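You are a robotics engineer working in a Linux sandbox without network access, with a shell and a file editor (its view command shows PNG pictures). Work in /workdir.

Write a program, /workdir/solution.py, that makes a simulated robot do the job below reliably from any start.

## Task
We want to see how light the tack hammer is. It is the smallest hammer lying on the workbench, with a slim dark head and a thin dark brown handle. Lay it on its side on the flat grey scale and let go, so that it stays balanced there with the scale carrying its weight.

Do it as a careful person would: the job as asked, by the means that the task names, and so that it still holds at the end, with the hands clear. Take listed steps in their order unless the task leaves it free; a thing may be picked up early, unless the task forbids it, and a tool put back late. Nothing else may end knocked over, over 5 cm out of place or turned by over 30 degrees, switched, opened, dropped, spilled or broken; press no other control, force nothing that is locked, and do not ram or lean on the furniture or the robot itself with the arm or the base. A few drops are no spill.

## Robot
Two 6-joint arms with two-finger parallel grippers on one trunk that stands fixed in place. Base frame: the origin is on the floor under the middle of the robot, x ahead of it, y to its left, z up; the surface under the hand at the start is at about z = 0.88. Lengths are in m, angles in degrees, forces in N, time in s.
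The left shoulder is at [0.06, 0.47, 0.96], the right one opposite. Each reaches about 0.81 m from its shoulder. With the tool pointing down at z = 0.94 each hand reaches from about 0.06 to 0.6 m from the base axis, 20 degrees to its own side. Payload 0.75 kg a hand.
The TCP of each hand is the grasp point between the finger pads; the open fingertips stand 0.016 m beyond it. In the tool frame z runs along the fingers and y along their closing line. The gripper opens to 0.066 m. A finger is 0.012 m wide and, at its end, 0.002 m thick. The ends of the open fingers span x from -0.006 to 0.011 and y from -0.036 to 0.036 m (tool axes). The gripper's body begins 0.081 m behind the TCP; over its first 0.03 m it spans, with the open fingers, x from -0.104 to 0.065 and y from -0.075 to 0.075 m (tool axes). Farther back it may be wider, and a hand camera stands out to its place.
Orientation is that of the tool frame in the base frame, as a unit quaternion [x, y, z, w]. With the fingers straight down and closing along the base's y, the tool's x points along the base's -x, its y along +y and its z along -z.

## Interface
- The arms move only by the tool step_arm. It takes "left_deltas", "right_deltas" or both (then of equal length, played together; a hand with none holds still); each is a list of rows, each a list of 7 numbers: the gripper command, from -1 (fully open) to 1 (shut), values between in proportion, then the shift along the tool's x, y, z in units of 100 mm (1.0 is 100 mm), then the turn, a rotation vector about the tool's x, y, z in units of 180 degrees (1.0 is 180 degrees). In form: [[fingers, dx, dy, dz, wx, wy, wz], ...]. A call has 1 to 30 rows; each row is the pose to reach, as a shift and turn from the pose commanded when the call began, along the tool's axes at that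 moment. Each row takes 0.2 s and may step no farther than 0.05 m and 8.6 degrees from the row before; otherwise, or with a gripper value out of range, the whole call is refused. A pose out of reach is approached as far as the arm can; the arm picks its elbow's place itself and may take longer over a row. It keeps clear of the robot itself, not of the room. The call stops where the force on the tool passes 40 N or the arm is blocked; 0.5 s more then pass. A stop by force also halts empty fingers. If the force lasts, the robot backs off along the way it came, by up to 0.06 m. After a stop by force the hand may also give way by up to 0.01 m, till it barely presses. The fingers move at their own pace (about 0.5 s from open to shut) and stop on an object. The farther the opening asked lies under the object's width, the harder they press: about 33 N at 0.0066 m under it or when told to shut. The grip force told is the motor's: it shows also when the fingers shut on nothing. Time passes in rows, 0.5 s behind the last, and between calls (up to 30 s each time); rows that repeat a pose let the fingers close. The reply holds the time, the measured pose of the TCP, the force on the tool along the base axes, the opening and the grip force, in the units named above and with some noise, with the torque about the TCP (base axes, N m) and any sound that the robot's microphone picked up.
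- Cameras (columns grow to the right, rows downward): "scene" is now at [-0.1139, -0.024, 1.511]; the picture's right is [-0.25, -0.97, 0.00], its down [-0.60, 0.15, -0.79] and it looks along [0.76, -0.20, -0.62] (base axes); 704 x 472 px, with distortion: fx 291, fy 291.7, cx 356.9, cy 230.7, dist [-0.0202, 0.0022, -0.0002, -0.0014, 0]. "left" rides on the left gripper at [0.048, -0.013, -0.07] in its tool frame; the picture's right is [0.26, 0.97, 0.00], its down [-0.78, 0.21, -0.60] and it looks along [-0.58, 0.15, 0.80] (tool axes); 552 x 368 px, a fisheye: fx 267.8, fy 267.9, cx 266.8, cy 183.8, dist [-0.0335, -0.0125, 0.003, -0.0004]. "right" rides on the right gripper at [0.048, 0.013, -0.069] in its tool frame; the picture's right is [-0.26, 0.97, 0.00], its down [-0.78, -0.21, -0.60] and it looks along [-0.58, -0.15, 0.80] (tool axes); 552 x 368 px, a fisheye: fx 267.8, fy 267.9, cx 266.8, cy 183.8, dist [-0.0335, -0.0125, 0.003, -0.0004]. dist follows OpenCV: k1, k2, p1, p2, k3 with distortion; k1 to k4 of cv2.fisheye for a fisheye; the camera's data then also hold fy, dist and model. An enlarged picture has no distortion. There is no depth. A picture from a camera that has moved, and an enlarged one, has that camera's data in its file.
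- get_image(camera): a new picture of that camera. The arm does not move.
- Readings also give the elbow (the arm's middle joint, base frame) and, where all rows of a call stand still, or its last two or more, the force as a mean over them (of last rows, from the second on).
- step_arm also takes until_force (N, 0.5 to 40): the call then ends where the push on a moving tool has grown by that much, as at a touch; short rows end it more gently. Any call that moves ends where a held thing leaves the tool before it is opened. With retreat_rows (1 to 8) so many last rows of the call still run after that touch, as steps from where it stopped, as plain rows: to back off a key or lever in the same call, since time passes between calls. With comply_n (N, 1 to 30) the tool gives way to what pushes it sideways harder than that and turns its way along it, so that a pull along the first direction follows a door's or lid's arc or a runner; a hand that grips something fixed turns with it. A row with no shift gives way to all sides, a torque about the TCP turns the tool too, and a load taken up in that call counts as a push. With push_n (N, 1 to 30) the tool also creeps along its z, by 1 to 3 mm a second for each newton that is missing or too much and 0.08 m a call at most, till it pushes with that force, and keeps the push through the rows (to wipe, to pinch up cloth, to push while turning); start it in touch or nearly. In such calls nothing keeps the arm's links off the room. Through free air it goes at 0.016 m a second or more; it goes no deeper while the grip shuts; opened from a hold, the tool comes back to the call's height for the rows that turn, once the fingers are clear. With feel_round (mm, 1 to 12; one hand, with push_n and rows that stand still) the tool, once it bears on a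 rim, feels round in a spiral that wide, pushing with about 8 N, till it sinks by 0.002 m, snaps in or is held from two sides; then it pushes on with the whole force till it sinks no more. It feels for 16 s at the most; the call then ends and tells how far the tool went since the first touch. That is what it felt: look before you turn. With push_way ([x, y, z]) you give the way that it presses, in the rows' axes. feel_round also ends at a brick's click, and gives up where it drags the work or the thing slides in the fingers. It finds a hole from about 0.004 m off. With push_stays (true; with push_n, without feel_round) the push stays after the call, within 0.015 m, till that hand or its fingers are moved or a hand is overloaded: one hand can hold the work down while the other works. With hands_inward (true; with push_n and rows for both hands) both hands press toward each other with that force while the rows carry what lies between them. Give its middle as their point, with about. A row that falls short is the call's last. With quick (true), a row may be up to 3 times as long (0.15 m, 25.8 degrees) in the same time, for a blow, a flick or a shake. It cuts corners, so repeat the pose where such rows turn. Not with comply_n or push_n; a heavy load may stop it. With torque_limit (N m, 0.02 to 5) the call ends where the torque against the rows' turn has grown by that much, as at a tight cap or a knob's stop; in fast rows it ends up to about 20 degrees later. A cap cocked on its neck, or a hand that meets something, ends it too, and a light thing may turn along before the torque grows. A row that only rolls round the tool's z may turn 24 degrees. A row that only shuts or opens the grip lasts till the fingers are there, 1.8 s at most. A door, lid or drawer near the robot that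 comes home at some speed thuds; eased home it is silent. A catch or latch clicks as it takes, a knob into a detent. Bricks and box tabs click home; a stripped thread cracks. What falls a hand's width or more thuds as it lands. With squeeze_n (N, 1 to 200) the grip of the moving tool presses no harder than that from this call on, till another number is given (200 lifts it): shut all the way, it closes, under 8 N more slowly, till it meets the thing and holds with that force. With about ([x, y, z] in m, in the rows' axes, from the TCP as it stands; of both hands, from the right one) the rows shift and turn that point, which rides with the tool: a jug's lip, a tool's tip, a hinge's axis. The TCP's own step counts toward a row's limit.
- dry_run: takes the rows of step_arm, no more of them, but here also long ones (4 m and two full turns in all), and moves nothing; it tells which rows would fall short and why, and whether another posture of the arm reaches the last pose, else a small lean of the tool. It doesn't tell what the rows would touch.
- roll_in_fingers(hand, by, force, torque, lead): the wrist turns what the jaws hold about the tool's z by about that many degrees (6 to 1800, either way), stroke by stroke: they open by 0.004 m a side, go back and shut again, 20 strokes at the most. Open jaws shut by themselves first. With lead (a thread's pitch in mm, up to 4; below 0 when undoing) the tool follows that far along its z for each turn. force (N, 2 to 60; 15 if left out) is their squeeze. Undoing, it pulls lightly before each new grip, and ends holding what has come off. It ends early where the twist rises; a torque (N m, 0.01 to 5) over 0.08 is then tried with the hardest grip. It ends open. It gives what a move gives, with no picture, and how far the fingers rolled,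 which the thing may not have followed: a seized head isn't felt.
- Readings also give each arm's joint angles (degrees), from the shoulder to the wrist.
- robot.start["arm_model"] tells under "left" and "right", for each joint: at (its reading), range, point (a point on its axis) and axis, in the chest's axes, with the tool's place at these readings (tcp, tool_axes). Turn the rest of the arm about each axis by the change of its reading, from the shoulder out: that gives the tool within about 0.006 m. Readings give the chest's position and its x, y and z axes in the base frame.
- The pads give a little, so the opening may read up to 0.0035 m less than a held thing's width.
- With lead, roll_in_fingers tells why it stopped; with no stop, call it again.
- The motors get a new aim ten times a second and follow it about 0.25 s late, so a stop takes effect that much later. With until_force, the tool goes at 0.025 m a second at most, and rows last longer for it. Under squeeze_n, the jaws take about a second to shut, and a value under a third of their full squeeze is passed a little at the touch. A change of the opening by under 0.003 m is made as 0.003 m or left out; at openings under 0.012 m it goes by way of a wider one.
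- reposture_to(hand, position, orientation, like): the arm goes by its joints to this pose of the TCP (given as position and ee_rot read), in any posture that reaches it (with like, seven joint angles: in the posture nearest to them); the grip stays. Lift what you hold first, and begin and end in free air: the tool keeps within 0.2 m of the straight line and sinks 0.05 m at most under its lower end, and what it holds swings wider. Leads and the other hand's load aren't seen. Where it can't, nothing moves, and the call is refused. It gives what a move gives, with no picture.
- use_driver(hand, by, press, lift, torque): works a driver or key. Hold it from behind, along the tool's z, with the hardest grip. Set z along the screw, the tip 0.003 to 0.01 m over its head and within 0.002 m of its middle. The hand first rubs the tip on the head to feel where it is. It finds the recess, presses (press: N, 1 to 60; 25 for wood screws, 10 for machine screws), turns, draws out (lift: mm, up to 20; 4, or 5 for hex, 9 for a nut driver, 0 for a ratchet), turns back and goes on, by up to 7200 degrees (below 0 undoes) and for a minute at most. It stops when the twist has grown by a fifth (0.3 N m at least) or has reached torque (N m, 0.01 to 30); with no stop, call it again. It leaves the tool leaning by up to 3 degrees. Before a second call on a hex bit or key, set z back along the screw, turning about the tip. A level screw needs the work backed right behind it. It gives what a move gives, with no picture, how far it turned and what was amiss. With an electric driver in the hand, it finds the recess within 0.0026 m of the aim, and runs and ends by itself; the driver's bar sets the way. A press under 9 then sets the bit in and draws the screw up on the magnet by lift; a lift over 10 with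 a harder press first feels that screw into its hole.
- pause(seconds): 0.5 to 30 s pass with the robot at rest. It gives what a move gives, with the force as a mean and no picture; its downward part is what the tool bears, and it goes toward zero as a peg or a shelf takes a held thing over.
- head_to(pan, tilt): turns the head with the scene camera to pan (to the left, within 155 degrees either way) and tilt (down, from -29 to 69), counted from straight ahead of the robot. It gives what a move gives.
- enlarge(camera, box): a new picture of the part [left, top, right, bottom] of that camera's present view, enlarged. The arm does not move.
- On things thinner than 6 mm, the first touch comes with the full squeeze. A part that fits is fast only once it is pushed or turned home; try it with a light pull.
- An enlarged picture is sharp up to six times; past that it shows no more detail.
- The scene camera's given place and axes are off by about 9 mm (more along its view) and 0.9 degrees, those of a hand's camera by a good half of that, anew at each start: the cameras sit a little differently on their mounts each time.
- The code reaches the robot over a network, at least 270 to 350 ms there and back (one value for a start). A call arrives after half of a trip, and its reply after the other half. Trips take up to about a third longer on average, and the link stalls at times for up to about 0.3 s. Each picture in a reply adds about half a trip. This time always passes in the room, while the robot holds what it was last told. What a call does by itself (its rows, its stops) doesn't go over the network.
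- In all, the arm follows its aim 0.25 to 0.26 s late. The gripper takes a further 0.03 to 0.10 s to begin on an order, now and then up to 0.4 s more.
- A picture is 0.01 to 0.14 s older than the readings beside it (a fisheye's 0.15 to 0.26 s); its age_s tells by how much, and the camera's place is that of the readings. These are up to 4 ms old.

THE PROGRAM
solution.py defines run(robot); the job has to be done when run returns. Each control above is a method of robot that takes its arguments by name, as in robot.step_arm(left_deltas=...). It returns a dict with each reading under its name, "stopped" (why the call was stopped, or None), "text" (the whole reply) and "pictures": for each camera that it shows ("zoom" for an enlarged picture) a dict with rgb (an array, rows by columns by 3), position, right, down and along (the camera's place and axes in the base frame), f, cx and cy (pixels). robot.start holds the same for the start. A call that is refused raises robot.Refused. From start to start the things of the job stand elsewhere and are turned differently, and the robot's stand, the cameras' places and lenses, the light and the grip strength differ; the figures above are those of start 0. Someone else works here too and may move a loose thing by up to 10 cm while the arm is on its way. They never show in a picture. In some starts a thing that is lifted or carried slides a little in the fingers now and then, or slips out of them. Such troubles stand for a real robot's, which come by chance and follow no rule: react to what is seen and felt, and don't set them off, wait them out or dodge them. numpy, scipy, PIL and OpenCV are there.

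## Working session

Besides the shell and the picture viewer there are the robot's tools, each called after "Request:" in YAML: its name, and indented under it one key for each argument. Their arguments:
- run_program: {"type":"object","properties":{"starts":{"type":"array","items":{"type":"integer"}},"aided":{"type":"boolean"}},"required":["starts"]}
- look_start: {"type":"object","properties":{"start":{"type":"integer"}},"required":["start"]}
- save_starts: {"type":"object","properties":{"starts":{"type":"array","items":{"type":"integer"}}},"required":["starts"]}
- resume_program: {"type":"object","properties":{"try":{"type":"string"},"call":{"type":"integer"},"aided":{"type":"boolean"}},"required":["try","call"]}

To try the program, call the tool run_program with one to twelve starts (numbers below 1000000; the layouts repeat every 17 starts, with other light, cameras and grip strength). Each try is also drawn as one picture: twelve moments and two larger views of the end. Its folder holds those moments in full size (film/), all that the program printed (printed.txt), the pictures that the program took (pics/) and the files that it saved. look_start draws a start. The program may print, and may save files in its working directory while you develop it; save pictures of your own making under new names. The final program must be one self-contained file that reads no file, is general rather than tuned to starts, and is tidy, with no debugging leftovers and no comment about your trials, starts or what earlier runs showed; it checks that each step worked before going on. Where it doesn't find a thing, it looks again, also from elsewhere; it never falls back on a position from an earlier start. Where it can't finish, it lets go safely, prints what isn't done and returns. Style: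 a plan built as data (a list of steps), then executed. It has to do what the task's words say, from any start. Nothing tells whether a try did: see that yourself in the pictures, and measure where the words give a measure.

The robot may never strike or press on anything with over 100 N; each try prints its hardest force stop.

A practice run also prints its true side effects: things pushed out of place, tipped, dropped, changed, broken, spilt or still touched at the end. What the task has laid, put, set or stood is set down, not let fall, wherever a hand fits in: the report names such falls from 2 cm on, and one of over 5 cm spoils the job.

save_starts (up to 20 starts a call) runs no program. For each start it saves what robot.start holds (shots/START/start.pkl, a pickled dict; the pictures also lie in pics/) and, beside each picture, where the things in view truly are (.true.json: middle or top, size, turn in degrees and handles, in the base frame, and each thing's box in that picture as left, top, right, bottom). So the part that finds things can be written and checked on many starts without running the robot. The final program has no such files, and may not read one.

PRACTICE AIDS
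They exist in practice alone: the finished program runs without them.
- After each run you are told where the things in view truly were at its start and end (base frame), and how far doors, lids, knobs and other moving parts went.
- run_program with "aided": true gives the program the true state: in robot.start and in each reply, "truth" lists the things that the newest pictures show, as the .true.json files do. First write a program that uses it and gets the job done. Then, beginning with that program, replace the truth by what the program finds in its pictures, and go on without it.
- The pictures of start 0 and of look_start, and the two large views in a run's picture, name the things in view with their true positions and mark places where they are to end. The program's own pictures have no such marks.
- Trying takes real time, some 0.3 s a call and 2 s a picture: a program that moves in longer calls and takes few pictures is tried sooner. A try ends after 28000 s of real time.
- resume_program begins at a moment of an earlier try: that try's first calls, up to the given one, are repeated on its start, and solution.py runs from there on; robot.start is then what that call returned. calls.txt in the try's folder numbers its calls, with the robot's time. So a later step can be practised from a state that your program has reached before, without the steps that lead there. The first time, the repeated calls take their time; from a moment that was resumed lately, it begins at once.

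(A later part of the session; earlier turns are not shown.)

View /tmp/a.png

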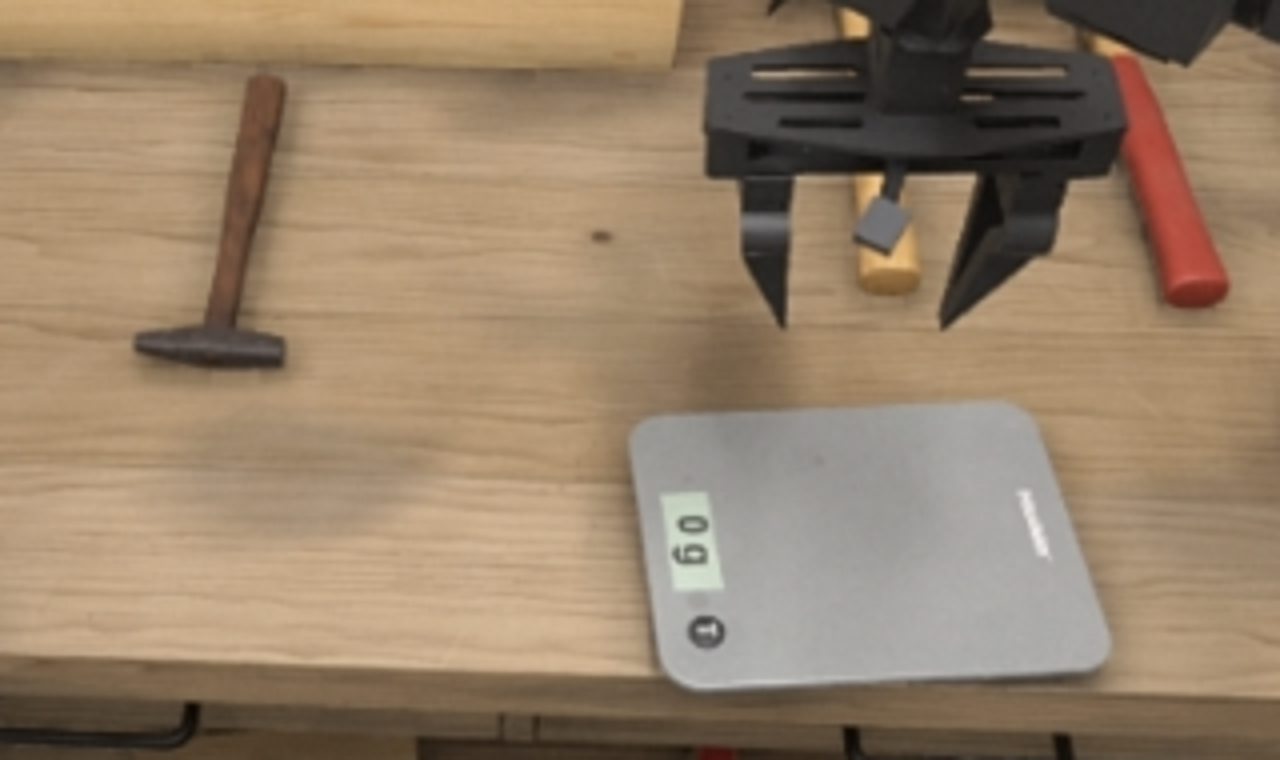

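View /tmp/b.png

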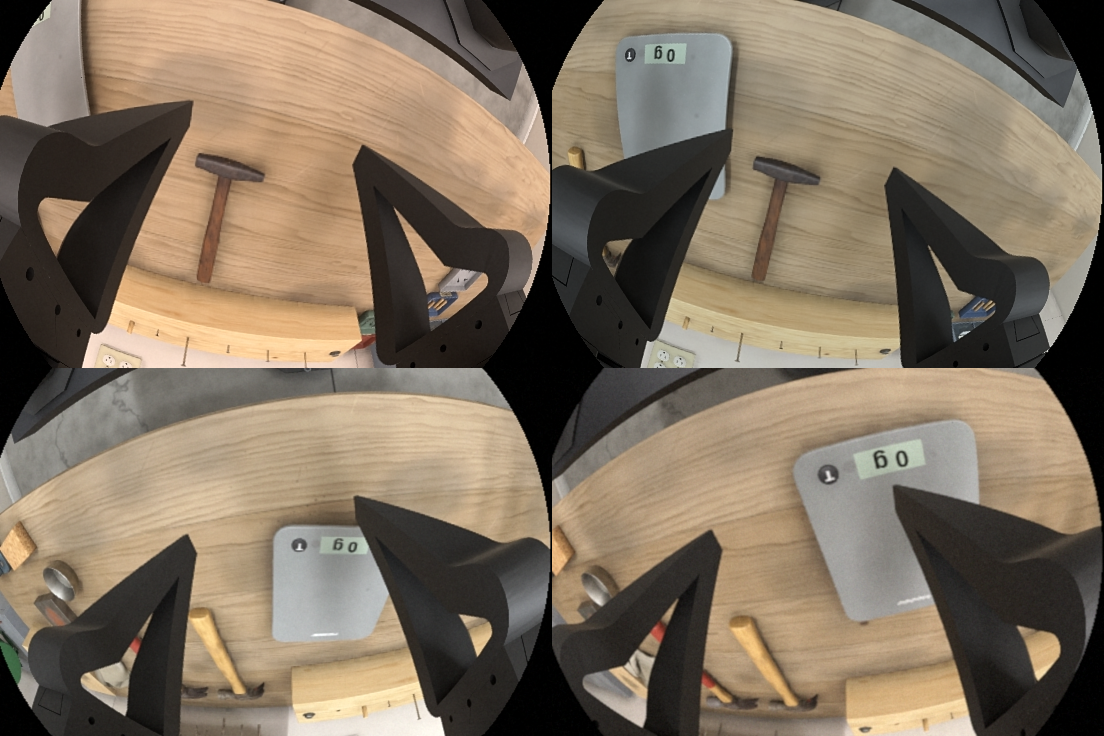

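```bash
mkdir -p /workdir/dev; cd /workdir; cat > dev/base.py <<'E'
import pickle, numpy as np
from scipy.spatial.transform import Rotation as Rot
np.set_printoptions(precision=4, suppress=True, linewidth=160)
def tool_rot(yaw, pitch, lean=0.0):
    return Rot.from_euler('ZYX',[yaw,-pitch,lean],degrees=True)*Rot.from_quat([0,1,0,0])
class R:
    def __init__(s, robot):
        s.r=robot; s.last=robot.start; s.log=[('start',{},robot.start)]; s.grip={'left':-1,'right':-1}; s.truth={}
        s.upd(robot.start)
    def upd(s,rep):
        t=rep.get('truth')
        if t:
            things=t['things'] if isinstance(t,dict) and 'things' in t else t
            try:
                for x in things: s.truth[x['name']]=x
            except Exception as e: print('truth?',t)
    def call(s,name,**k):
        rep=getattr(s.r,name)(**k); s.log.append((name,k,rep)); s.upd(rep)
        if 'left_position' in rep or 'right_position' in rep: s.last={**s.last,**rep}
        return rep
    def pose(s,h): return np.array(s.last[h+'_position']), Rot.from_quat(s.last[h+'_ee_rot'])
    def move(s,h,p,r=None,step=0.03,turn=7,hold=0,tag='',**k):
        p0,r0=s.pose(h)
        d=r0.inv().apply(np.array(p)-p0); w=(r0.inv()*r).as_rotvec(degrees=True) if r is not None else np.zeros(3)
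        n=int(max(1,np.ceil(np.linalg.norm(d)/step),np.ceil(np.linalg.norm(w)/turn)))
        rows=[[s.grip[h],*(d*10*i/n),*(w/180*i/n)] for i in range(1,n+1)]
        rows+= [rows[-1]]*hold
        rep=s.call('step_arm',**{h+'_deltas':[[float(x) for x in q] for q in rows]},**k)
        p1,r1=s.pose(h)
        print(f"{tag} t={rep['t']} n={n} pos={p1} err={(p1-np.array(p))*1000} rerr={(r1*r.inv()).as_rotvec(degrees=True) if r is not None else ''} F={rep[h+'_ft_force']} w={rep[h+'_grip_width']} gf={rep[h+'_gripper_force']} stop={rep['stopped']} pics={list(rep.get('pictures',{}))}")
        return rep
    def shift(s,h,d,**k):
        return s.move(h,s.pose(h)[0]+np.array(d),**k)
    def jaws(s,h,g,**k):
        s.grip[h]=g
        rep=s.call('step_arm',**{h+'_deltas':[[g,0,0,0,0,0,0]]*2},**k)
        print('jaws',rep['t'],s.pose(h)[0],rep[h+'_grip_width'],rep[h+'_gripper_force'],rep[h+'_ft_force'],rep['stopped'])
        return rep
    def save(s): pickle.dump(s.log,open('log.pkl','wb'))
E
cat > dev/e1.py <<'E'
def run(robot):
    a=R(robot)
    try:
        print(robot.start.get('truth'))
        a.move('right',[0.28,-0.5,1.1],tool_rot(0,0),tag='parkR')
        print(a.log[-1][2]['text'])
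        rep=a.call('head_to',pan=0,tilt=48); print(rep['text'], list(rep.get('pictures',{})))
        rep=a.call('get_image',camera='scene'); print(rep['text'])
        rep=a.call('enlarge',camera='scene',box=[200,130,500,330]); print(rep['text']); print({k:(v if k!='rgb' else v.shape) for k,v in rep['pictures']['zoom'].items()})
        c=np.array(a.truth['tack hammer']['centre']); g=c+[-0.065,0,0.008]
        r=tool_rot(0,25); z=r.apply([0,0,1])
        a.move('left',g+[-0.03,0,0.12],r,tag='pre')
        a.move('left',g+[-0.03,0,0.12],r,tag='pre2')
        a.call('get_image',camera='left')
        a.move('left',g+[0,0,0.05],r,tag='low')
        a.move('left',g+[0,0,0.05],r,tag='low2')
        a.call('get_image',camera='left')
        a.move('left',g+[0,0,0.025],r,tag='low3')
        for i in range(12):
            a.shift('left',[0,0,-0.003],tag='dn')
        a.call('get_image',camera='left')
        a.shift('left',[0,0,0.03],tag='up')
        rep=a.shift('left',[0,0,-0.04],step=0.004,until_force=6,tag='touch'); print(rep['text'])
        a.shift('left',[0,0,0.003],tag='up')
        rep=a.jaws('left',1); print(rep['text'])
        a.call('get_image',camera='left')
        a.shift('left',[0,0,0.05],step=0.01,tag='lift')
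        a.call('get_image',camera='left')
        rep=a.call('get_image',camera='scene'); print(a.truth['tack hammer'])
        rep=a.call('pause',seconds=3); print(rep['text'])
        rep=a.call('get_image',camera='scene'); print(a.truth['tack hammer'])
        rep=a.call('dry_run',left_deltas=[[1,-3,-3,0,0,0,0]]); print(rep['text'])
        rep=a.shift('left',[0,0,-0.06],step=0.004,until_force=5,tag='touch'); print(rep['text'])
        rep=a.call('get_image',camera='scene'); print(a.truth['tack hammer'])
        a.jaws('left',-0.5)
        a.shift('left',[0,0,0.1],step=0.02,tag='up')
    finally:
        a.save()
E
cat dev/base.py dev/e1.py > solution.py
```

```text
(no output)
```

Request:
run_program:
  starts: [0]
  aided: true

```text
start 0: the program ran to its end; ended at 48 s after 39 calls; force stops 0; side effects: tack hammer was let fall 3 cm into its place; picture: runs/002_start0/film.png
truly, at the start (base frame, m): tack hammer middle [0.592, 0.173, 0.89], turned -90.0 degrees; bench scale middle [0.386, -0.181, 0.889], turned 173.0 degrees; bench scale tare button middle [0.341, -0.089, 0.899], slid to -0.0 (shut 0.0, open 0.002); tack tray middle [0.61, 0.75, 0.891], turned -90.0 degrees; oil dish middle [0.445, -0.465, 0.894], turned -90.0 degrees; finishing tool drawer middle [0.529, -0.26, 0.746], slid to 0.0 (shut 0.0, open 0.36); gripping tool drawer middle [0.529, 0.74, 0.746], slid to 0.0 (shut 0.0, open 0.36); sanding block middle [0.355, -0.56, 0.895], turned -78.0 degrees; dowel middle [0.724, 0.709, 0.889], turned 99.0 degrees; dowel middle [0.724, 0.763, 0.889], turned 89.0 degrees; dowel tray middle [0.73, 0.75, 0.891], turned -90.0 degrees
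truly, at the end (base frame, m): tack hammer middle [0.593, 0.174, 0.89], turned -92.0 degrees; bench scale middle [0.386, -0.181, 0.889], turned 173.0 degrees; sanding block middle [0.355, -0.56, 0.895], turned -78.0 degrees; oil dish middle [0.445, -0.465, 0.894], turned -90.0 degrees; measuring tool drawer middle [0.529, 0.24, 0.746], slid to 0.0 (shut 0.0, open 0.36); vice jaw middle [0.285, -0.75, 0.949], slid to 0.0 (shut 0.0, open 0.08); started spike middle [0.82, 0.16, 0.991], turned -90.0 degrees; vice screw bar middle [0.21, -0.75, 0.926], turned to 0.0 degrees (shut 0.0, open 200.0); deep nail middle [0.82, 0.24, 0.96], turned -90.0 degrees; started dowel middle [0.82, 0.045, 0.977], turned -90.0 degrees; half-driven nail middle [0.82, 0.32, 0.97], turned -90.0 degrees; steel bench block middle [0.535, -0.58, 0.892], turned -84.0 degrees; bench scale tare button middle [0.341, -0.089, 0.899], slid to -0.0 (shut 0.0, open 0.002); tall nail middle [0.82, 0.4, 0.982], turned -90.0 degrees; pine block middle [0.61, -0.73, 0.924], turned -94.0 degrees
truly, parts that move: bench scale tare button slides from 0 (shut) to 2 (open) mm: -0 at the start, -0 to -0 on the way, -0 at the end; finishing tool drawer slides from 0 (shut) to 360 (open) mm: 0 at the start, 0 to 0 on the way, 0 at the end; gripping tool drawer slides from 0 (shut) to 360 (open) mm: 0 at the start, 0 to 0 on the way, 0 at the end; vice jaw slides from 0 (shut) to 80 (open) mm: 0 at the start, 0 to 0 on the way, 0 at the end; vice screw bar turns from 0 (shut) to 200 (open) degrees: 0 at the start, 0 to 0 on the way, 0 at the end; measuring tool drawer slides from 0 (shut) to 360 (open) mm: 0 at the start, 0 to 0 on the way, 0 at the end
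 -0.28, -0.07]
left_grip_width: 0.0168
left_gripper_force: 32.8
left_joint angles: [37.5, 29.0, 0.0, 74.6, -17.1, 59.9, 43.8]
left_elbow: [0.2168, 0.35, 1.1932]
right_position: [0.2776, -0.5029, 1.0983]
right_ee_rot: [0.001, 1.0, 0.009, -0.005]
right_ft_force: [-0.3, 0.4, -0.7]
right_mean force: [-0.73, 0.39, -0.86]
right_ft_torque: [-0.04, -0.12, 0.01]
right_grip_width: 0.066
right_gripper_force: 0.0
right_joint angles: [-9.4, -25.4, 0.0, 107.4, 0.9, 98.6, -9.2]
right_elbow: [-0.014, -0.458, 1.2569]
chest position: [-0.0001, -0.0, 0.96]
chest axes: [[1.0, 0.0, 0.0], [0.0, 1.0, 0.0], [0.0, 0.0, 1.0]]
head pan, tilt: [0.1, 48.0]
{'name': 'tack hammer', 'centre': [0.592, 0.177, 0.925], 'size': [0.085, 0.02, 0.244], 'yaw': -92.0, 'tilt': 93, 'foot_top_z': [0.909, 0.942]}
left hand would fall short: row 1 (row 1: the arm is stretched; short by 0.335 m and 0.0 degrees; no clear posture reaches the last pose from here)
touch t=44.2 n=15 pos=[0.5265 0.1761 0.938 ] err=[ 1.  -0.7 59.4] rerr= F=[8.2, -7.2, 1.3] w=0.0168 gf=33.1 stop=stopped in row 3 (left hand): the force on the tool changed by as much as was asked; the commanded pose now lies on the row's line, as far along as the tool got pics=[]
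t: 44.2
left_position: [0.5265, 0.1761, 0.938]
left_ee_rot: [0.002, 0.979, 0.009, 0.201]
left_ft_force: [8.2, -7.2, 1.3]
left_ft_torque: [0.25, 0.26, 0.12]
left_grip_width: 0.0168
left_gripper_force: 33.1
left_joint angles: [37.5, 29.0, 0.0, 74.9, -17.1, 59.1, 43.9]
left_elbow: [0.2171, 0.3501, 1.1941]
right_position: [0.2776, -0.5029, 1.0983]
right_ee_rot: [0.001, 1.0, 0.009, -0.005]
right_ft_force: [0.1, -0.3, -0.4]
right_ft_torque: [-0.07, -0.1, 0.0]
right_grip_width: 0.066
right_gripper_force: 0.0
right_joint angles: [-9.4, -25.4, 0.0, 107.4, 0.9, 98.6, -9.2]
right_elbow: [-0.014, -0.458, 1.2569]
left joints allow a turn about the tool's z of: [220.0, -130.0]
chest position: [-0.0001, -0.0, 0.96]
chest axes: [[1.0, 0.0, 0.0], [0.0, 1.0, 0.0], [0.0, 0.0, 1.0]]
head pan, tilt: [0.1, 48.0]
stopped in row 3 (left hand): the force on the tool changed by as much as was asked; the commanded pose now lies on the row's line, as far along as the tool got
{'name': 'tack hammer', 'centre': [0.592, 0.176, 0.925], 'size': [0.085, 0.02, 0.244], 'yaw': -92.0, 'tilt': 93, 'foot_top_z': [0.908, 0.942]}
jaws 46.1 [0.5269 0.1764 0.9329] 0.05 0.0 [14.0, -10.9, 0.9] None
up t=48.0 n=5 pos=[0.5248 0.1778 1.023 ] err=[-2.1  1.4 -9.9] rerr= F=[0.6, 0.7, -8.1] w=0.05 gf=0.0 stop=None pics=[]
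```

```bash
cd /workdir/runs/002_start0; ls . pics film; grep -v -E '^(left_|right_|chest|head pan|t: )' printed.txt | cut -c1-330 | tail -n +2; cat calls.txt | head -5
```

```text
.:
calls.txt
film
film.png
log.pkl
pics
printed.txt
solution.py

film:
00_0s.png
01_5s.png
02_10s.png
03_16s.png
04_21s.png
05_26s.png
06_32s.png
07_37s.png
08_38s.png
09_42s.png
10_45s.png
11_48s.png

pics:
000_left.json
000_left.png
000_right.json
000_right.png
000_scene.json
000_scene.png
003_scene.json
003_scene.png
004_zoom.json
004_zoom.png
008_left.json
008_left.png
011_left.json
011_left.png
028_left.json
028_left.png
034_left.json
034_left.png
037_left.json
037_left.png
038_scene.json
038_scene.png
040_scene.json
040_scene.png
043_scene.json
043_scene.png
parkR t=3.1 n=12 pos=[ 0.2783 -0.5016  1.0933] err=[-1.7 -1.6 -6.7] rerr=[0.5729 1.1459 0.1146] F=[2.1, 1.4, -8.8] w=0.066 gf=0.0 stop=None pics=[]
right joints allow a turn about the tool's z of: [180.0, -160.0]
taken
2.33 times; it has an f, cx and cy of its own
{'position': array([-0.1197,  0.0001,  1.4953]), 'right': array([ 0.0014, -1.    ,  0.    ]), 'down': array([-0.7432, -0.0011, -0.6691]), 'along': array([ 0.6691,  0.001 , -0.7432]), 'f': 677.8, 'cx': 367.3, 'cy': 238.3, 'age_s': 0.039, 'rgb': (474, 704, 3)}
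pre t=10.5 n=20 pos=[0.4955 0.1769 1.0134] err=[-1.5  3.9 -4.6] rerr=[0.9203 0.1538 0.0866] F=[-13.9, 11.2, -5.9] w=0.066 gf=0.0 stop=None pics=[]
pre2 t=11.5 n=1 pos=[0.4985 0.1722 1.018 ] err=[ 1.5 -0.8  0. ] rerr=[ 0.5345 -0.1819  0.2359] F=[-13.7, 12.7, -6.4] w=0.066 gf=0.2 stop=None pics=[]
low t=13.4 n=3 pos=[0.5269 0.1675 0.954 ] err=[-0.1 -5.5  6. ] rerr=[-0.3979 -0.1819 -0.3229] F=[3.0, -2.7, 6.7] w=0.066 gf=0.1 stop=None pics=[]
low2 t=14.5 n=1 pos=[0.5272 0.1724 0.9449] err=[ 0.2 -0.6 -3.1] rerr=[ 0.   -0.07  0.  ] F=[3.2, -2.8, 4.3] w=0.066 gf=0.0 stop=None pics=[]
low3 t=16.0 n=1 pos=[0.527  0.1731 0.9258] err=[0.  0.1 2.8] rerr=[-0.199   0.0419 -0.1615] F=[2.0, -2.5, 6.6] w=0.066 gf=0.1 stop=None pics=[]
dn t=17.1 n=1 pos=[0.5272 0.1733 0.9225] err=[ 0.2  0.2 -0.3] rerr= F=[2.0, -2.4, 6.5] w=0.066 gf=0.0 stop=None pics=[]
dn t=18.1 n=1 pos=[0.5267 0.1739 0.9192] err=[-0.5  0.6 -0.3] rerr= F=[2.7, -2.6, 6.7] w=0.066 gf=0.1 stop=None pics=[]
dn t=19.1 n=1 pos=[0.527  0.1739 0.9158] err=[ 0.3  0.  -0.4] rerr= F=[1.8, -1.8, 6.6] w=0.066 gf=0.0 stop=None pics=[]
dn t=20.2 n=1 pos=[0.5268 0.1739 0.913 ] err=[-0.2  0.   0.2] rerr= F=[2.7, -2.1, 5.3] w=0.066 gf=0.0 stop=None pics=[]
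dn t=21.2 n=1 pos=[0.5265 0.1743 0.9097] err=[-0.3  0.4 -0.3] rerr= F=[1.7, -0.8, 5.7] w=0.066 gf=0.0 stop=None pics=[]
dn t=22.2 n=1 pos=[0.5268 0.1743 0.9071] err=[0.3 0.  0.4] rerr= F=[3.5, -2.5, 5.0] w=0.066 gf=0.1 stop=None pics=[]
dn t=23.3 n=1 pos=[0.527  0.1744 0.9033] err=[ 0.2  0.1 -0.8] rerr= F=[-1.2, 0.3, 5.1] w=0.066 gf=0.1 stop=None pics=[]
dn t=24.3 n=1 pos=[0.5266 0.1747 0.9005] err=[-0.4  0.3  0.2] rerr= F=[3.6, -2.6, 5.7] w=0.066 gf=0.0 stop=None pics=[]
dn t=25.4 n=1 pos=[0.5272 0.1745 0.8988] err=[ 0.6 -0.2  1.3] rerr= F=[2.4, -2.5, 8.9] w=0.0658 gf=0.1 stop=None pics=[]
dn t=26.4 n=1 pos=[0.5274 0.1743 0.8986] err=[ 0.2 -0.2  2.8] rerr= F=[2.2, -3.3, 13.1] w=0.0655 gf=0.2 stop=None pics=[]
dn t=27.5 n=1 pos=[0.5276 0.1742 0.8985] err=[ 0.2 -0.1  2.9] rerr= F=[0.6, -2.8, 16.5] w=0.0651 gf=0.1 stop=None pics=[]
dn t=28.5 n=1 pos=[0.5276 0.1742 0.8985] err=[0. 0. 3.] rerr= F=[0.3, -2.5, 16.7] w=0.0651 gf=0.1 stop=None pics=[]
up t=30.2 n=2 pos=[0.5255 0.1773 0.9036] err=[ -2.1   3.1 -24.9] rerr= F=[-8.9, 5.5, -3.9] w=0.066 gf=0.2 stop=None pics=[]
touch t=31.9 n=11 pos=[0.527  0.1764 0.9043] err=[ 1.5 -0.9 40.7] rerr= F=[-4.3, 3.7, -2.4] w=0.066 gf=0.1 stop=stopped in row 4 (left hand): the force on the tool changed by as much as was asked; the commanded pose now lies on the row's line, as far along as the tool got pics=[]
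left joints allow a turn about the tool's z of: [220.0, -120.0]
stopped in row 4 (left hand): the force on the tool changed by as much as was asked; the commanded pose now lies on the row's line, as far along as the tool got
up t=33.0 n=1 pos=[0.5262 0.1771 0.9041] err=[-0.8  0.7 -3.2] rerr= F=[-1.3, 1.3, -2.4] w=0.066 gf=0.0 stop=None pics=[]
jaws 34.6 [0.526  0.1766 0.9043] 0.0172 32.4 [3.6, -2.8, 0.6] None
left joints allow a turn about the tool's z of: [220.0, -120.0]
lift t=37.1 n=6 pos=[0.5253 0.1773 0.9355] err=[ -0.7   0.7 -18.8] rerr= F=[0.4, -0.2, -10.3] w=0.0168 gf=33.0 stop=None pics=[]
{'name': 'tack hammer', 'centre': [0.591, 0.177, 0.923], 'size': [0.085, 0.02, 0.244], 'yaw': -92.0, 'tilt': 92, 'foot_top_z': [0.906, 0.939]}
{'name': 'tack hammer', 'centre': [0.592, 0.177, 0.925], 'size': [0.085, 0.02, 0.244], 'yaw': -92.0, 'tilt': 93, 'foot_top_z': [0.909, 0.942]}
left hand would fall short: row 1 (row 1: the arm is stretched; short by 0.335 m and 0.0 degrees; no clear posture reaches the last pose from here)
touch t=44.2 n=15 pos=[0.5265 0.1761 0.938 ] err=[ 1.  -0.7 59.4] rerr= F=[8.2, -7.2, 1.3] w=0.0168 gf=33.1 stop=stopped in row 3 (left hand): the force on the tool changed by as much as was asked; the commanded pose now lies on the row's line, as far along as the tool got pics=[]
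left joints allow a turn about the tool's z of: [220.0, -130.0]
stopped in row 3 (left hand): the force on the tool changed by as much as was asked; the commanded pose now lies on the row's line, as far along as the tool got
{'name': 'tack hammer', 'centre': [0.592, 0.176, 0.925], 'size': [0.085, 0.02, 0.244], 'yaw': -92.0, 'tilt': 93, 'foot_top_z': [0.908, 0.942]}
jaws 46.1 [0.5269 0.1764 0.9329] 0.05 0.0 [14.0, -10.9, 0.9] None
up t=48.0 n=5 pos=[0.5248 0.1778 1.023 ] err=[-2.1  1.4 -9.9] rerr= F=[0.6, 0.7, -8.1] w=0.05 gf=0.0 stop=None pics=[]
1 3.1 s step_arm
2 4.6 s head_to
3 5.0 s get_image
4 5.5 s enlarge
5 10.5 s step_arm
```

View /workdir/runs/002_start0/film.png

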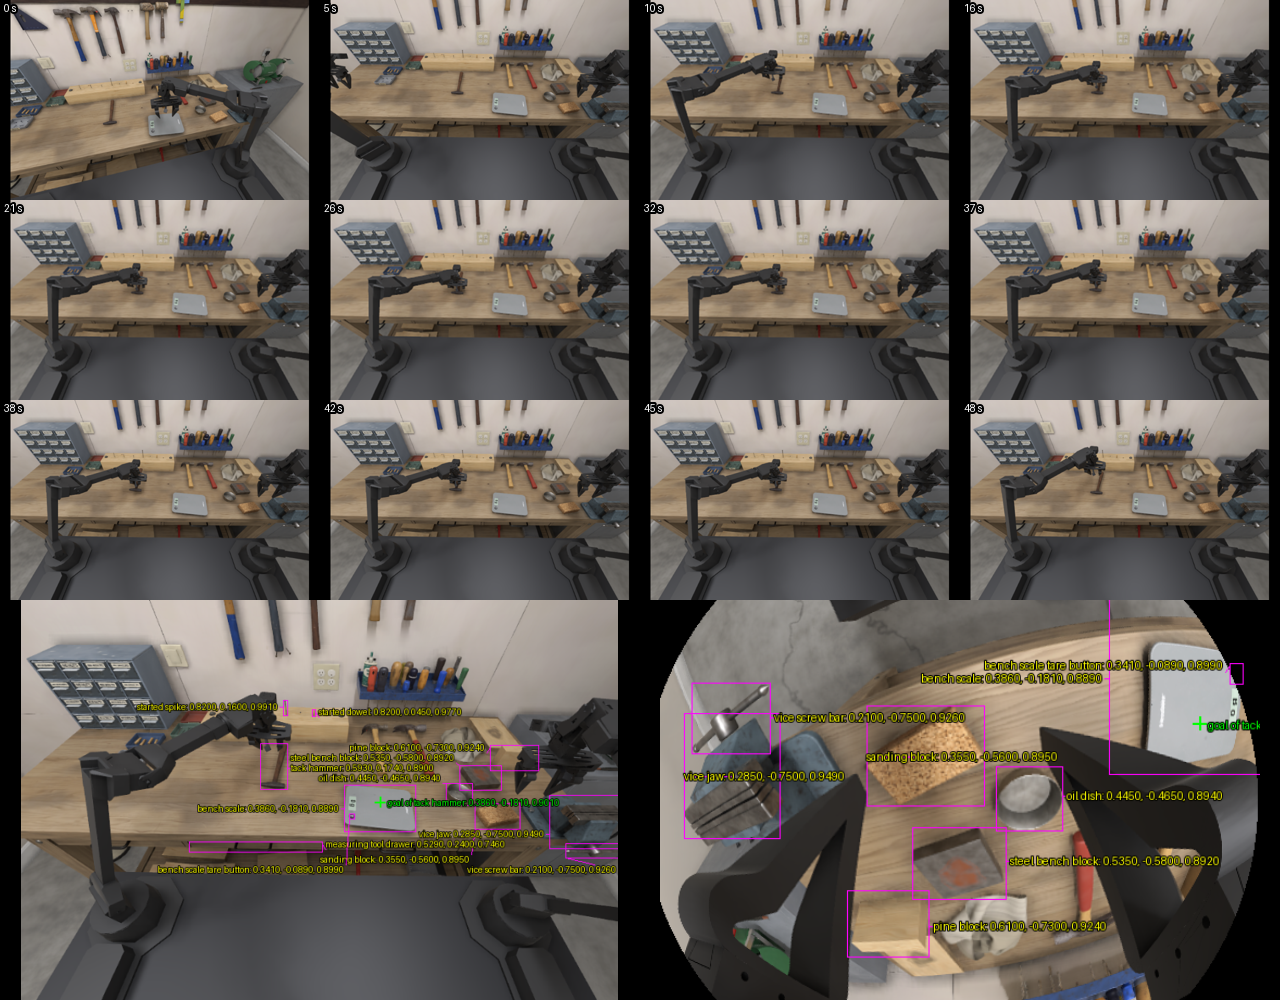

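```bash
cd /workdir/runs/002_start0/pics; python3 - <<'E'
from PIL import Image
W=Image.new('RGB',(552*3,368*2))
for i,n in enumerate(['008','011','028','034','037']):
    W.paste(Image.open(f'{n}_left.png'),((i%3)*552,(i//3)*368))
W.paste(Image.open('004_zoom.png').resize((552,368)),(1104,368))
W.save('/tmp/a.png')
E
grep -n -m1 -A28 '^t: 3.1' ../printed.txt | tail -12
```

```text
20-right joints allow a turn about the tool's z of: [180.0, -160.0]
21-chest position: [-0.0001, -0.0, 0.96]
22-chest axes: [[1.0, 0.0, 0.0], [0.0, 1.0, 0.0], [0.0, 0.0, 1.0]]
23-head pan, tilt: [-14.4, 38.2]
24-t: 4.6
25-left_position: [0.3307, 0.715, 1.0848]
26-left_ee_rot: [0.0, 1.0, -0.011, -0.014]
27-left_ft_force: [-0.4, 0.7, -0.4]
28-left_ft_torque: [-0.15, 0.06, -0.04]
29-left_grip_width: 0.066
30-left_gripper_force: 0.1
31-left_joint angles: [-42.1, 2.7, 0.0, 82.1, -0.1, 97.3, -42.1]
```

View /tmp/a.png

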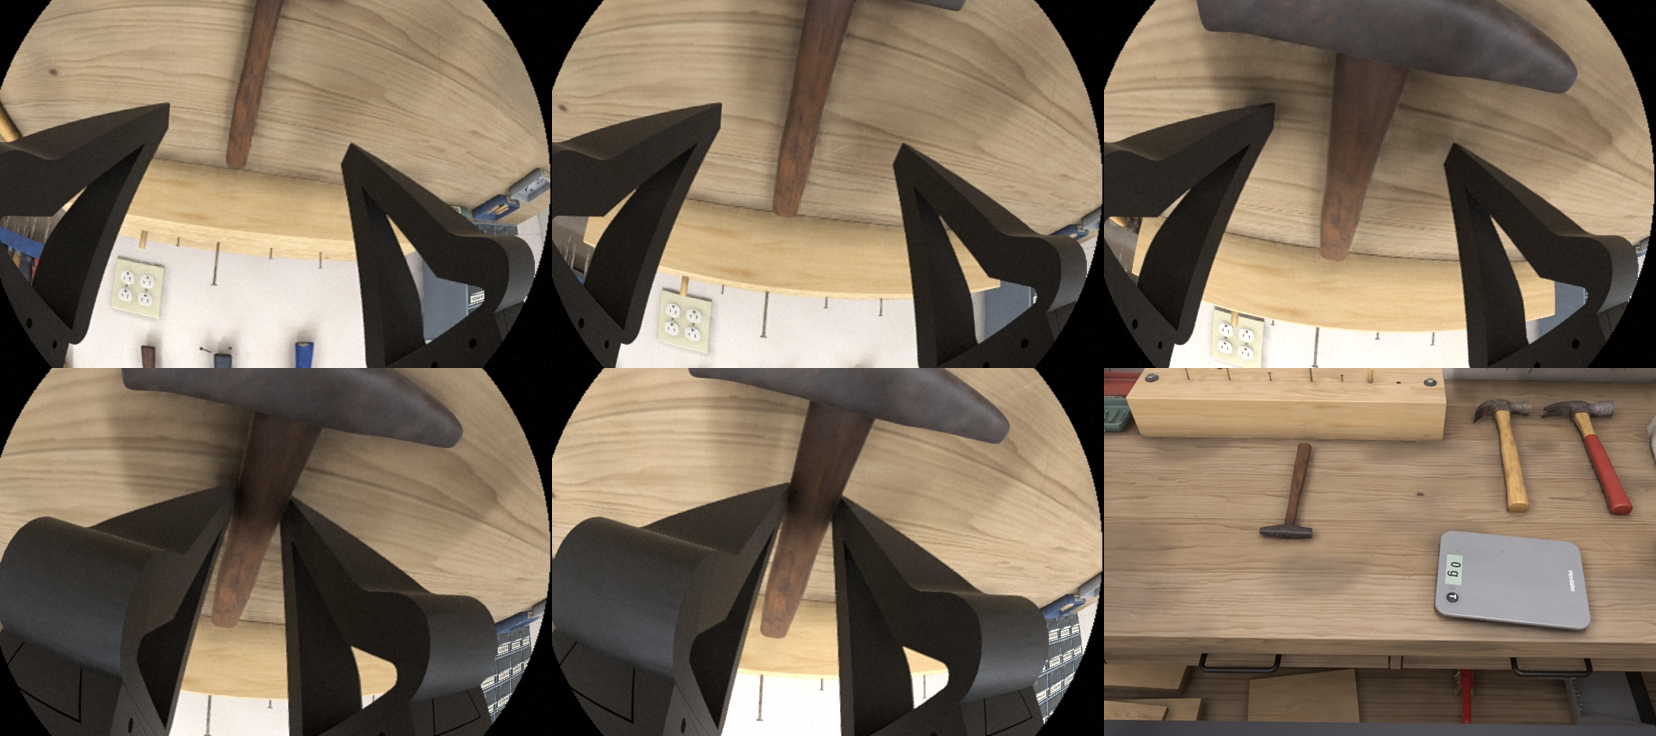

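```bash
cd /workdir; cat > dev/cam.py <<'E'
import numpy as np, cv2, pickle, json
np.set_printoptions(precision=4, suppress=True, linewidth=160)
def project(pic, pts):
    c=(np.asarray(pts,float)-pic['position'])@np.array([pic['right'],pic['down'],pic['along']]).T
    x,y,z=c[...,0],c[...,1],c[...,2]
    k=pic.get('dist'); 
    if pic.get('model')=='fisheye':
        r=np.hypot(x,y)+1e-12; t=np.arctan2(r,z)
        s=t*(1+k[0]*t**2+k[1]*t**4+k[2]*t**6+k[3]*t**8)/r
        u,v=x*s,y*s
    else:
        u,v=x/z,y/z
        if k is not None:
            r2=u*u+v*v; s=1+k[0]*r2+k[1]*r2**2+k[4]*r2**3
            u,v=u*s+2*k[2]*u*v+k[3]*(r2+2*u*u), v*s+k[2]*(r2+2*v*v)+2*k[3]*u*v
    return np.stack([pic['f']*u+pic['cx'],pic.get('fy',pic['f'])*v+pic['cy']],-1)
def ortho(pic,z,x0,x1,y0,y1,res):
    xs=np.arange(x1,x0,-res); ys=np.arange(y1,y0,-res)
    X,Y=np.meshgrid(xs,ys,indexing='ij')
    uv=project(pic,np.stack([X,Y,np.full_like(X,z)],-1)).astype(np.float32)
    return cv2.remap(pic['rgb'],uv[...,0],uv[...,1],cv2.INTER_CUBIC)
def start(s): return pickle.load(open(f'/workdir/shots/{s}/start.pkl','rb'))
def truth(s):
    seen={}
    for c in ('scene','left','right'):
        for x in json.load(open(f'/workdir/shots/{s}/pics/000_{c}.true.json'))['things']: seen.setdefault(x['name'],x)
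    return seen
def save(path,rgb): cv2.imwrite(path,np.ascontiguousarray(rgb[...,::-1]))
E
python3 - <<'E'
import sys; sys.path.insert(0,'dev')
from cam import *
log=pickle.load(open('runs/002_start0/log.pkl','rb'))
z=log[4][2]['pictures']['zoom']
ims=[]
def ham(pic,c):
    im=ortho(pic,0.89,c[0]-0.16,c[0]+0.16,c[1]-0.07,c[1]+0.07,0.0004)
    for k in range(-6,7): cv2.line(im,(0,400+k*50),(8,400+k*50),(255,255,0),1)
    cv2.rectangle(im,(175-106,400-305),(175+106,400+305),(0,255,0),1)
    return im[:800,:350]
ims.append(ham(z,[0.592,0.173]))
for s in (2,8,11,14): ims.append(ham(start(s)['pictures']['left'],truth(s)['tack hammer']['centre']))
save('/tmp/a.png',np.hstack(ims))
ims=[]
for s in range(17):
    t=truth(s)['bench scale']; p=start(s)['pictures']['right']; c=t['centre']; a=np.radians(t['yaw'])
    im=ortho(p,0.898,c[0]-0.16,c[0]+0.16,c[1]-0.16,c[1]+0.16,0.0012)[:266,:266].copy()
    q=np.array([[1,1],[1,-1],[-1,-1],[-1,1]])*[0.085,0.11]@np.array([[np.cos(a),np.sin(a)],[-np.sin(a),np.cos(a)]])
    cv2.polylines(im,[np.round((0.16-q[:,::-1])/0.0012).astype(np.int32)],True,(0,255,0),1); ims.append(im)
ims.append(ims[0]*0)
save('/tmp/b.png',np.vstack([np.hstack(ims[i*6:i*6+6]) for i in range(3)]))
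E
```

```text
(no output)
```

View /tmp/a.png

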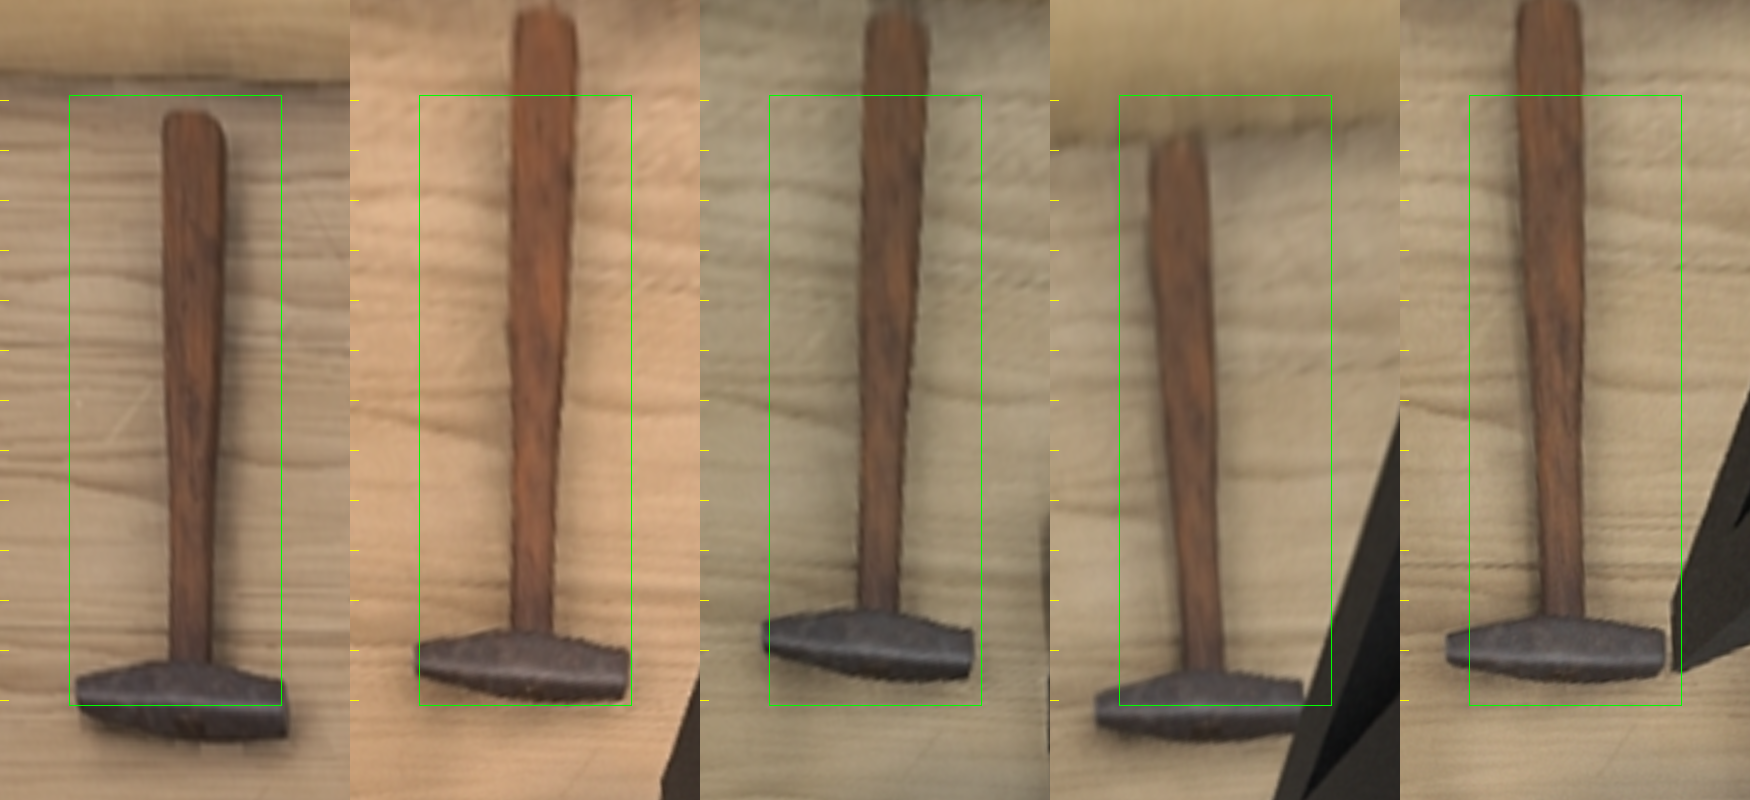

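View /tmp/b.png

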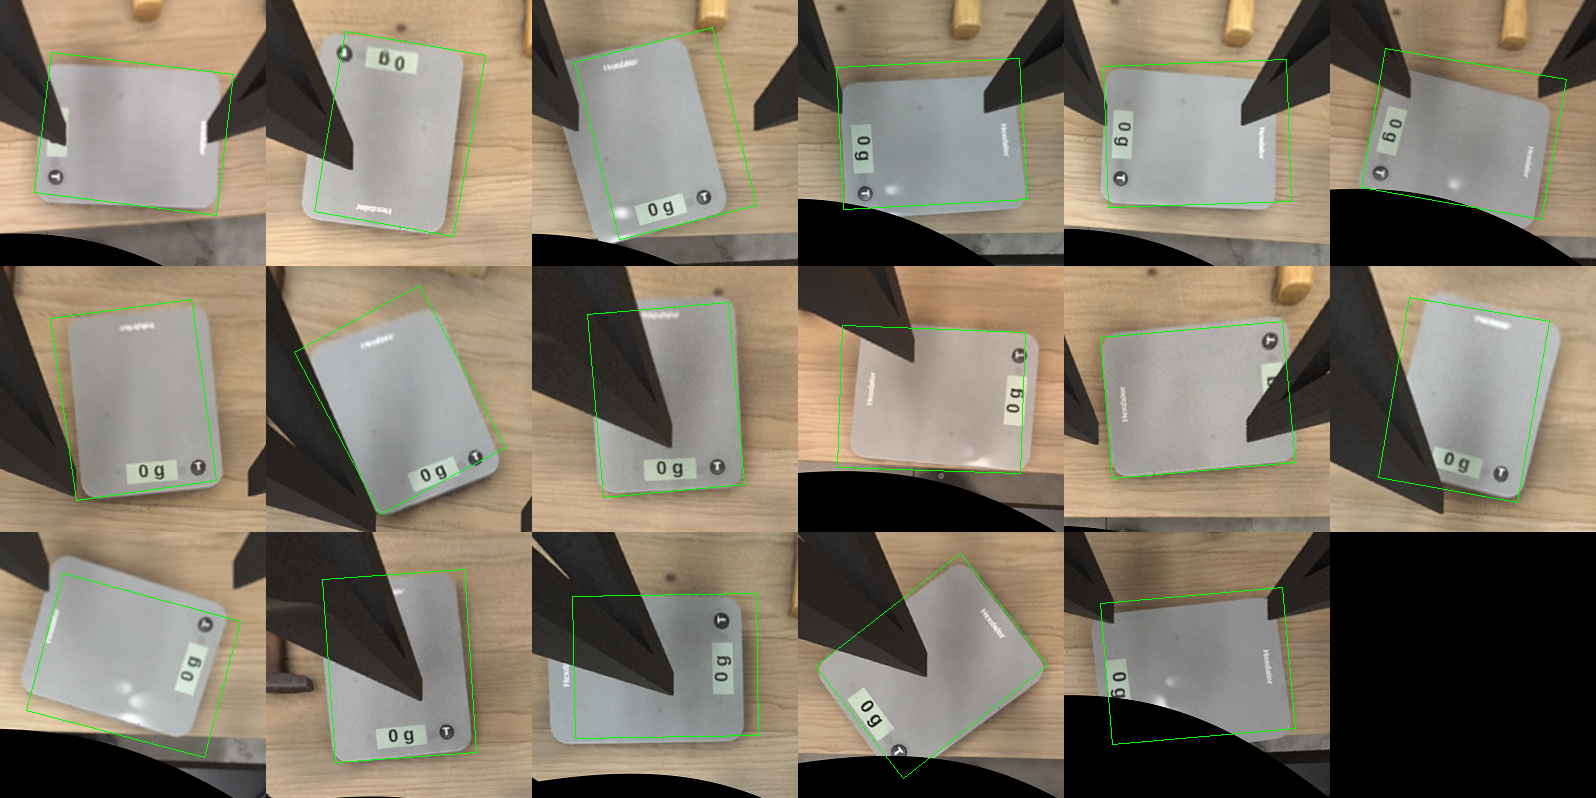

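```bash
cd /workdir; cat > dev/e2.py <<'E'
def run(robot):
    a=R(robot)
    rng=np.random.default_rng(int(robot.start['pictures']['scene']['f']*10))
    def down(h,tag):
        free=0; lag=0; tot=0
        for i in range(30):
            z0=a.pose(h)[0][2]; a.shift(h,[0,0,-0.003],tag=tag); pr=z0-a.pose(h)[0][2]
            tot+=0.003-pr
            if free<2: free=free+1 if pr>0.0018 else 0
            else: lag=max(0,lag+0.003-pr-0.0004)
            if lag>0.005 or tot>0.03: break
    try:
        a.move('right',[0.28,-0.42,1.08],tool_rot(0,0),tag='parkR',step=0.04)
        a.move('left',[0.28,0.42,1.08],tool_rot(0,0),tag='parkL',step=0.04)
        a.call('head_to',pan=0,tilt=48)
        pic=a.call('get_image',camera='scene')['pictures']['scene']
        uv=project(pic,[[x,y,0.88] for x in (0.2,0.85) for y in (-0.43,0.43)])
        box=[int(v) for v in (*uv.min(0),*uv.max(0))]; print(box)
        a.call('enlarge',camera='scene',box=box)
        c=np.array(a.truth['tack hammer']['centre']); g=c+[-0.122+0.047,-0.003,0.008]
        tilt=rng.choice([20,25,30,35]); print('tilt',tilt)
        r=tool_rot(0,tilt)
        a.move('left',g+r.apply([0.04,0,-0.11])+[*rng.normal(0,0.012,2),0],r,tag='far',step=0.04)
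        a.call('get_image',camera='left'); a.call('enlarge',camera='scene',box=box)
        a.move('left',g+r.apply([0.025,0,-0.06]),r,tag='near')
        a.call('get_image',camera='left')
        a.move('left',g+[0,0,0.035],r,tag='over')
        a.move('left',g+[0,0,0.018],r,tag='over2')
        a.call('get_image',camera='left')
        down('left','dn')
        a.shift('left',[0,0,0.007],tag='relieve')
        a.jaws('left',1)
        a.call('get_image',camera='left'); print(a.truth.get('tack hammer'))
        p=a.pose('left')[0]; print('contact',p)
        a.move('left',p+[-0.02,0,0.045],r,step=0.015,tag='lift')
        a.move('left',p+[-0.02,0,0.045],r,step=0.015,tag='lift2')
        a.call('get_image',camera='left'); print(a.truth.get('tack hammer'))
        s=np.array(a.truth['bench scale']['centre']); d=s[:2]-[0.06,0.47]; rad=np.linalg.norm(d); phi=np.degrees(np.arctan2(d[1],d[0]))
        if rad<0.665:
            q=np.r_[s[:2]-0.02*d/rad,p[2]+0.045]
        else:
            q=np.array([0.38,0.07,p[2]+0.045]); phi=20
        p0=a.pose('left')[0]
        for k in (1,2,3):
            a.move('left',p0+(q-p0)*k/3,tool_rot(phi*k/3,tilt),step=0.02,turn=5,tag='carry')
        a.call('get_image',camera='left'); a.call('enlarge',camera='scene',box=box); print(a.truth.get('tack hammer'))
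        down('left','set')
        a.shift('left',[0,0,0.007],tag='relieve')
        a.call('get_image',camera='left'); print(a.truth.get('tack hammer'))
        a.jaws('left',-0.6)
        a.shift('left',[0,0,0.1],step=0.02,tag='up')
        a.move('left',[0.28,0.42,1.08],tool_rot(0,0),tag='parkL',step=0.04)
        a.call('enlarge',camera='scene',box=box); print(a.truth.get('tack hammer'))
    finally:
        a.save()
E
(cat dev/base.py; sed -n '3,16p' dev/cam.py; cat dev/e2.py) > solution.py; python3 -c "import solution"
```

```text
(no output)
```

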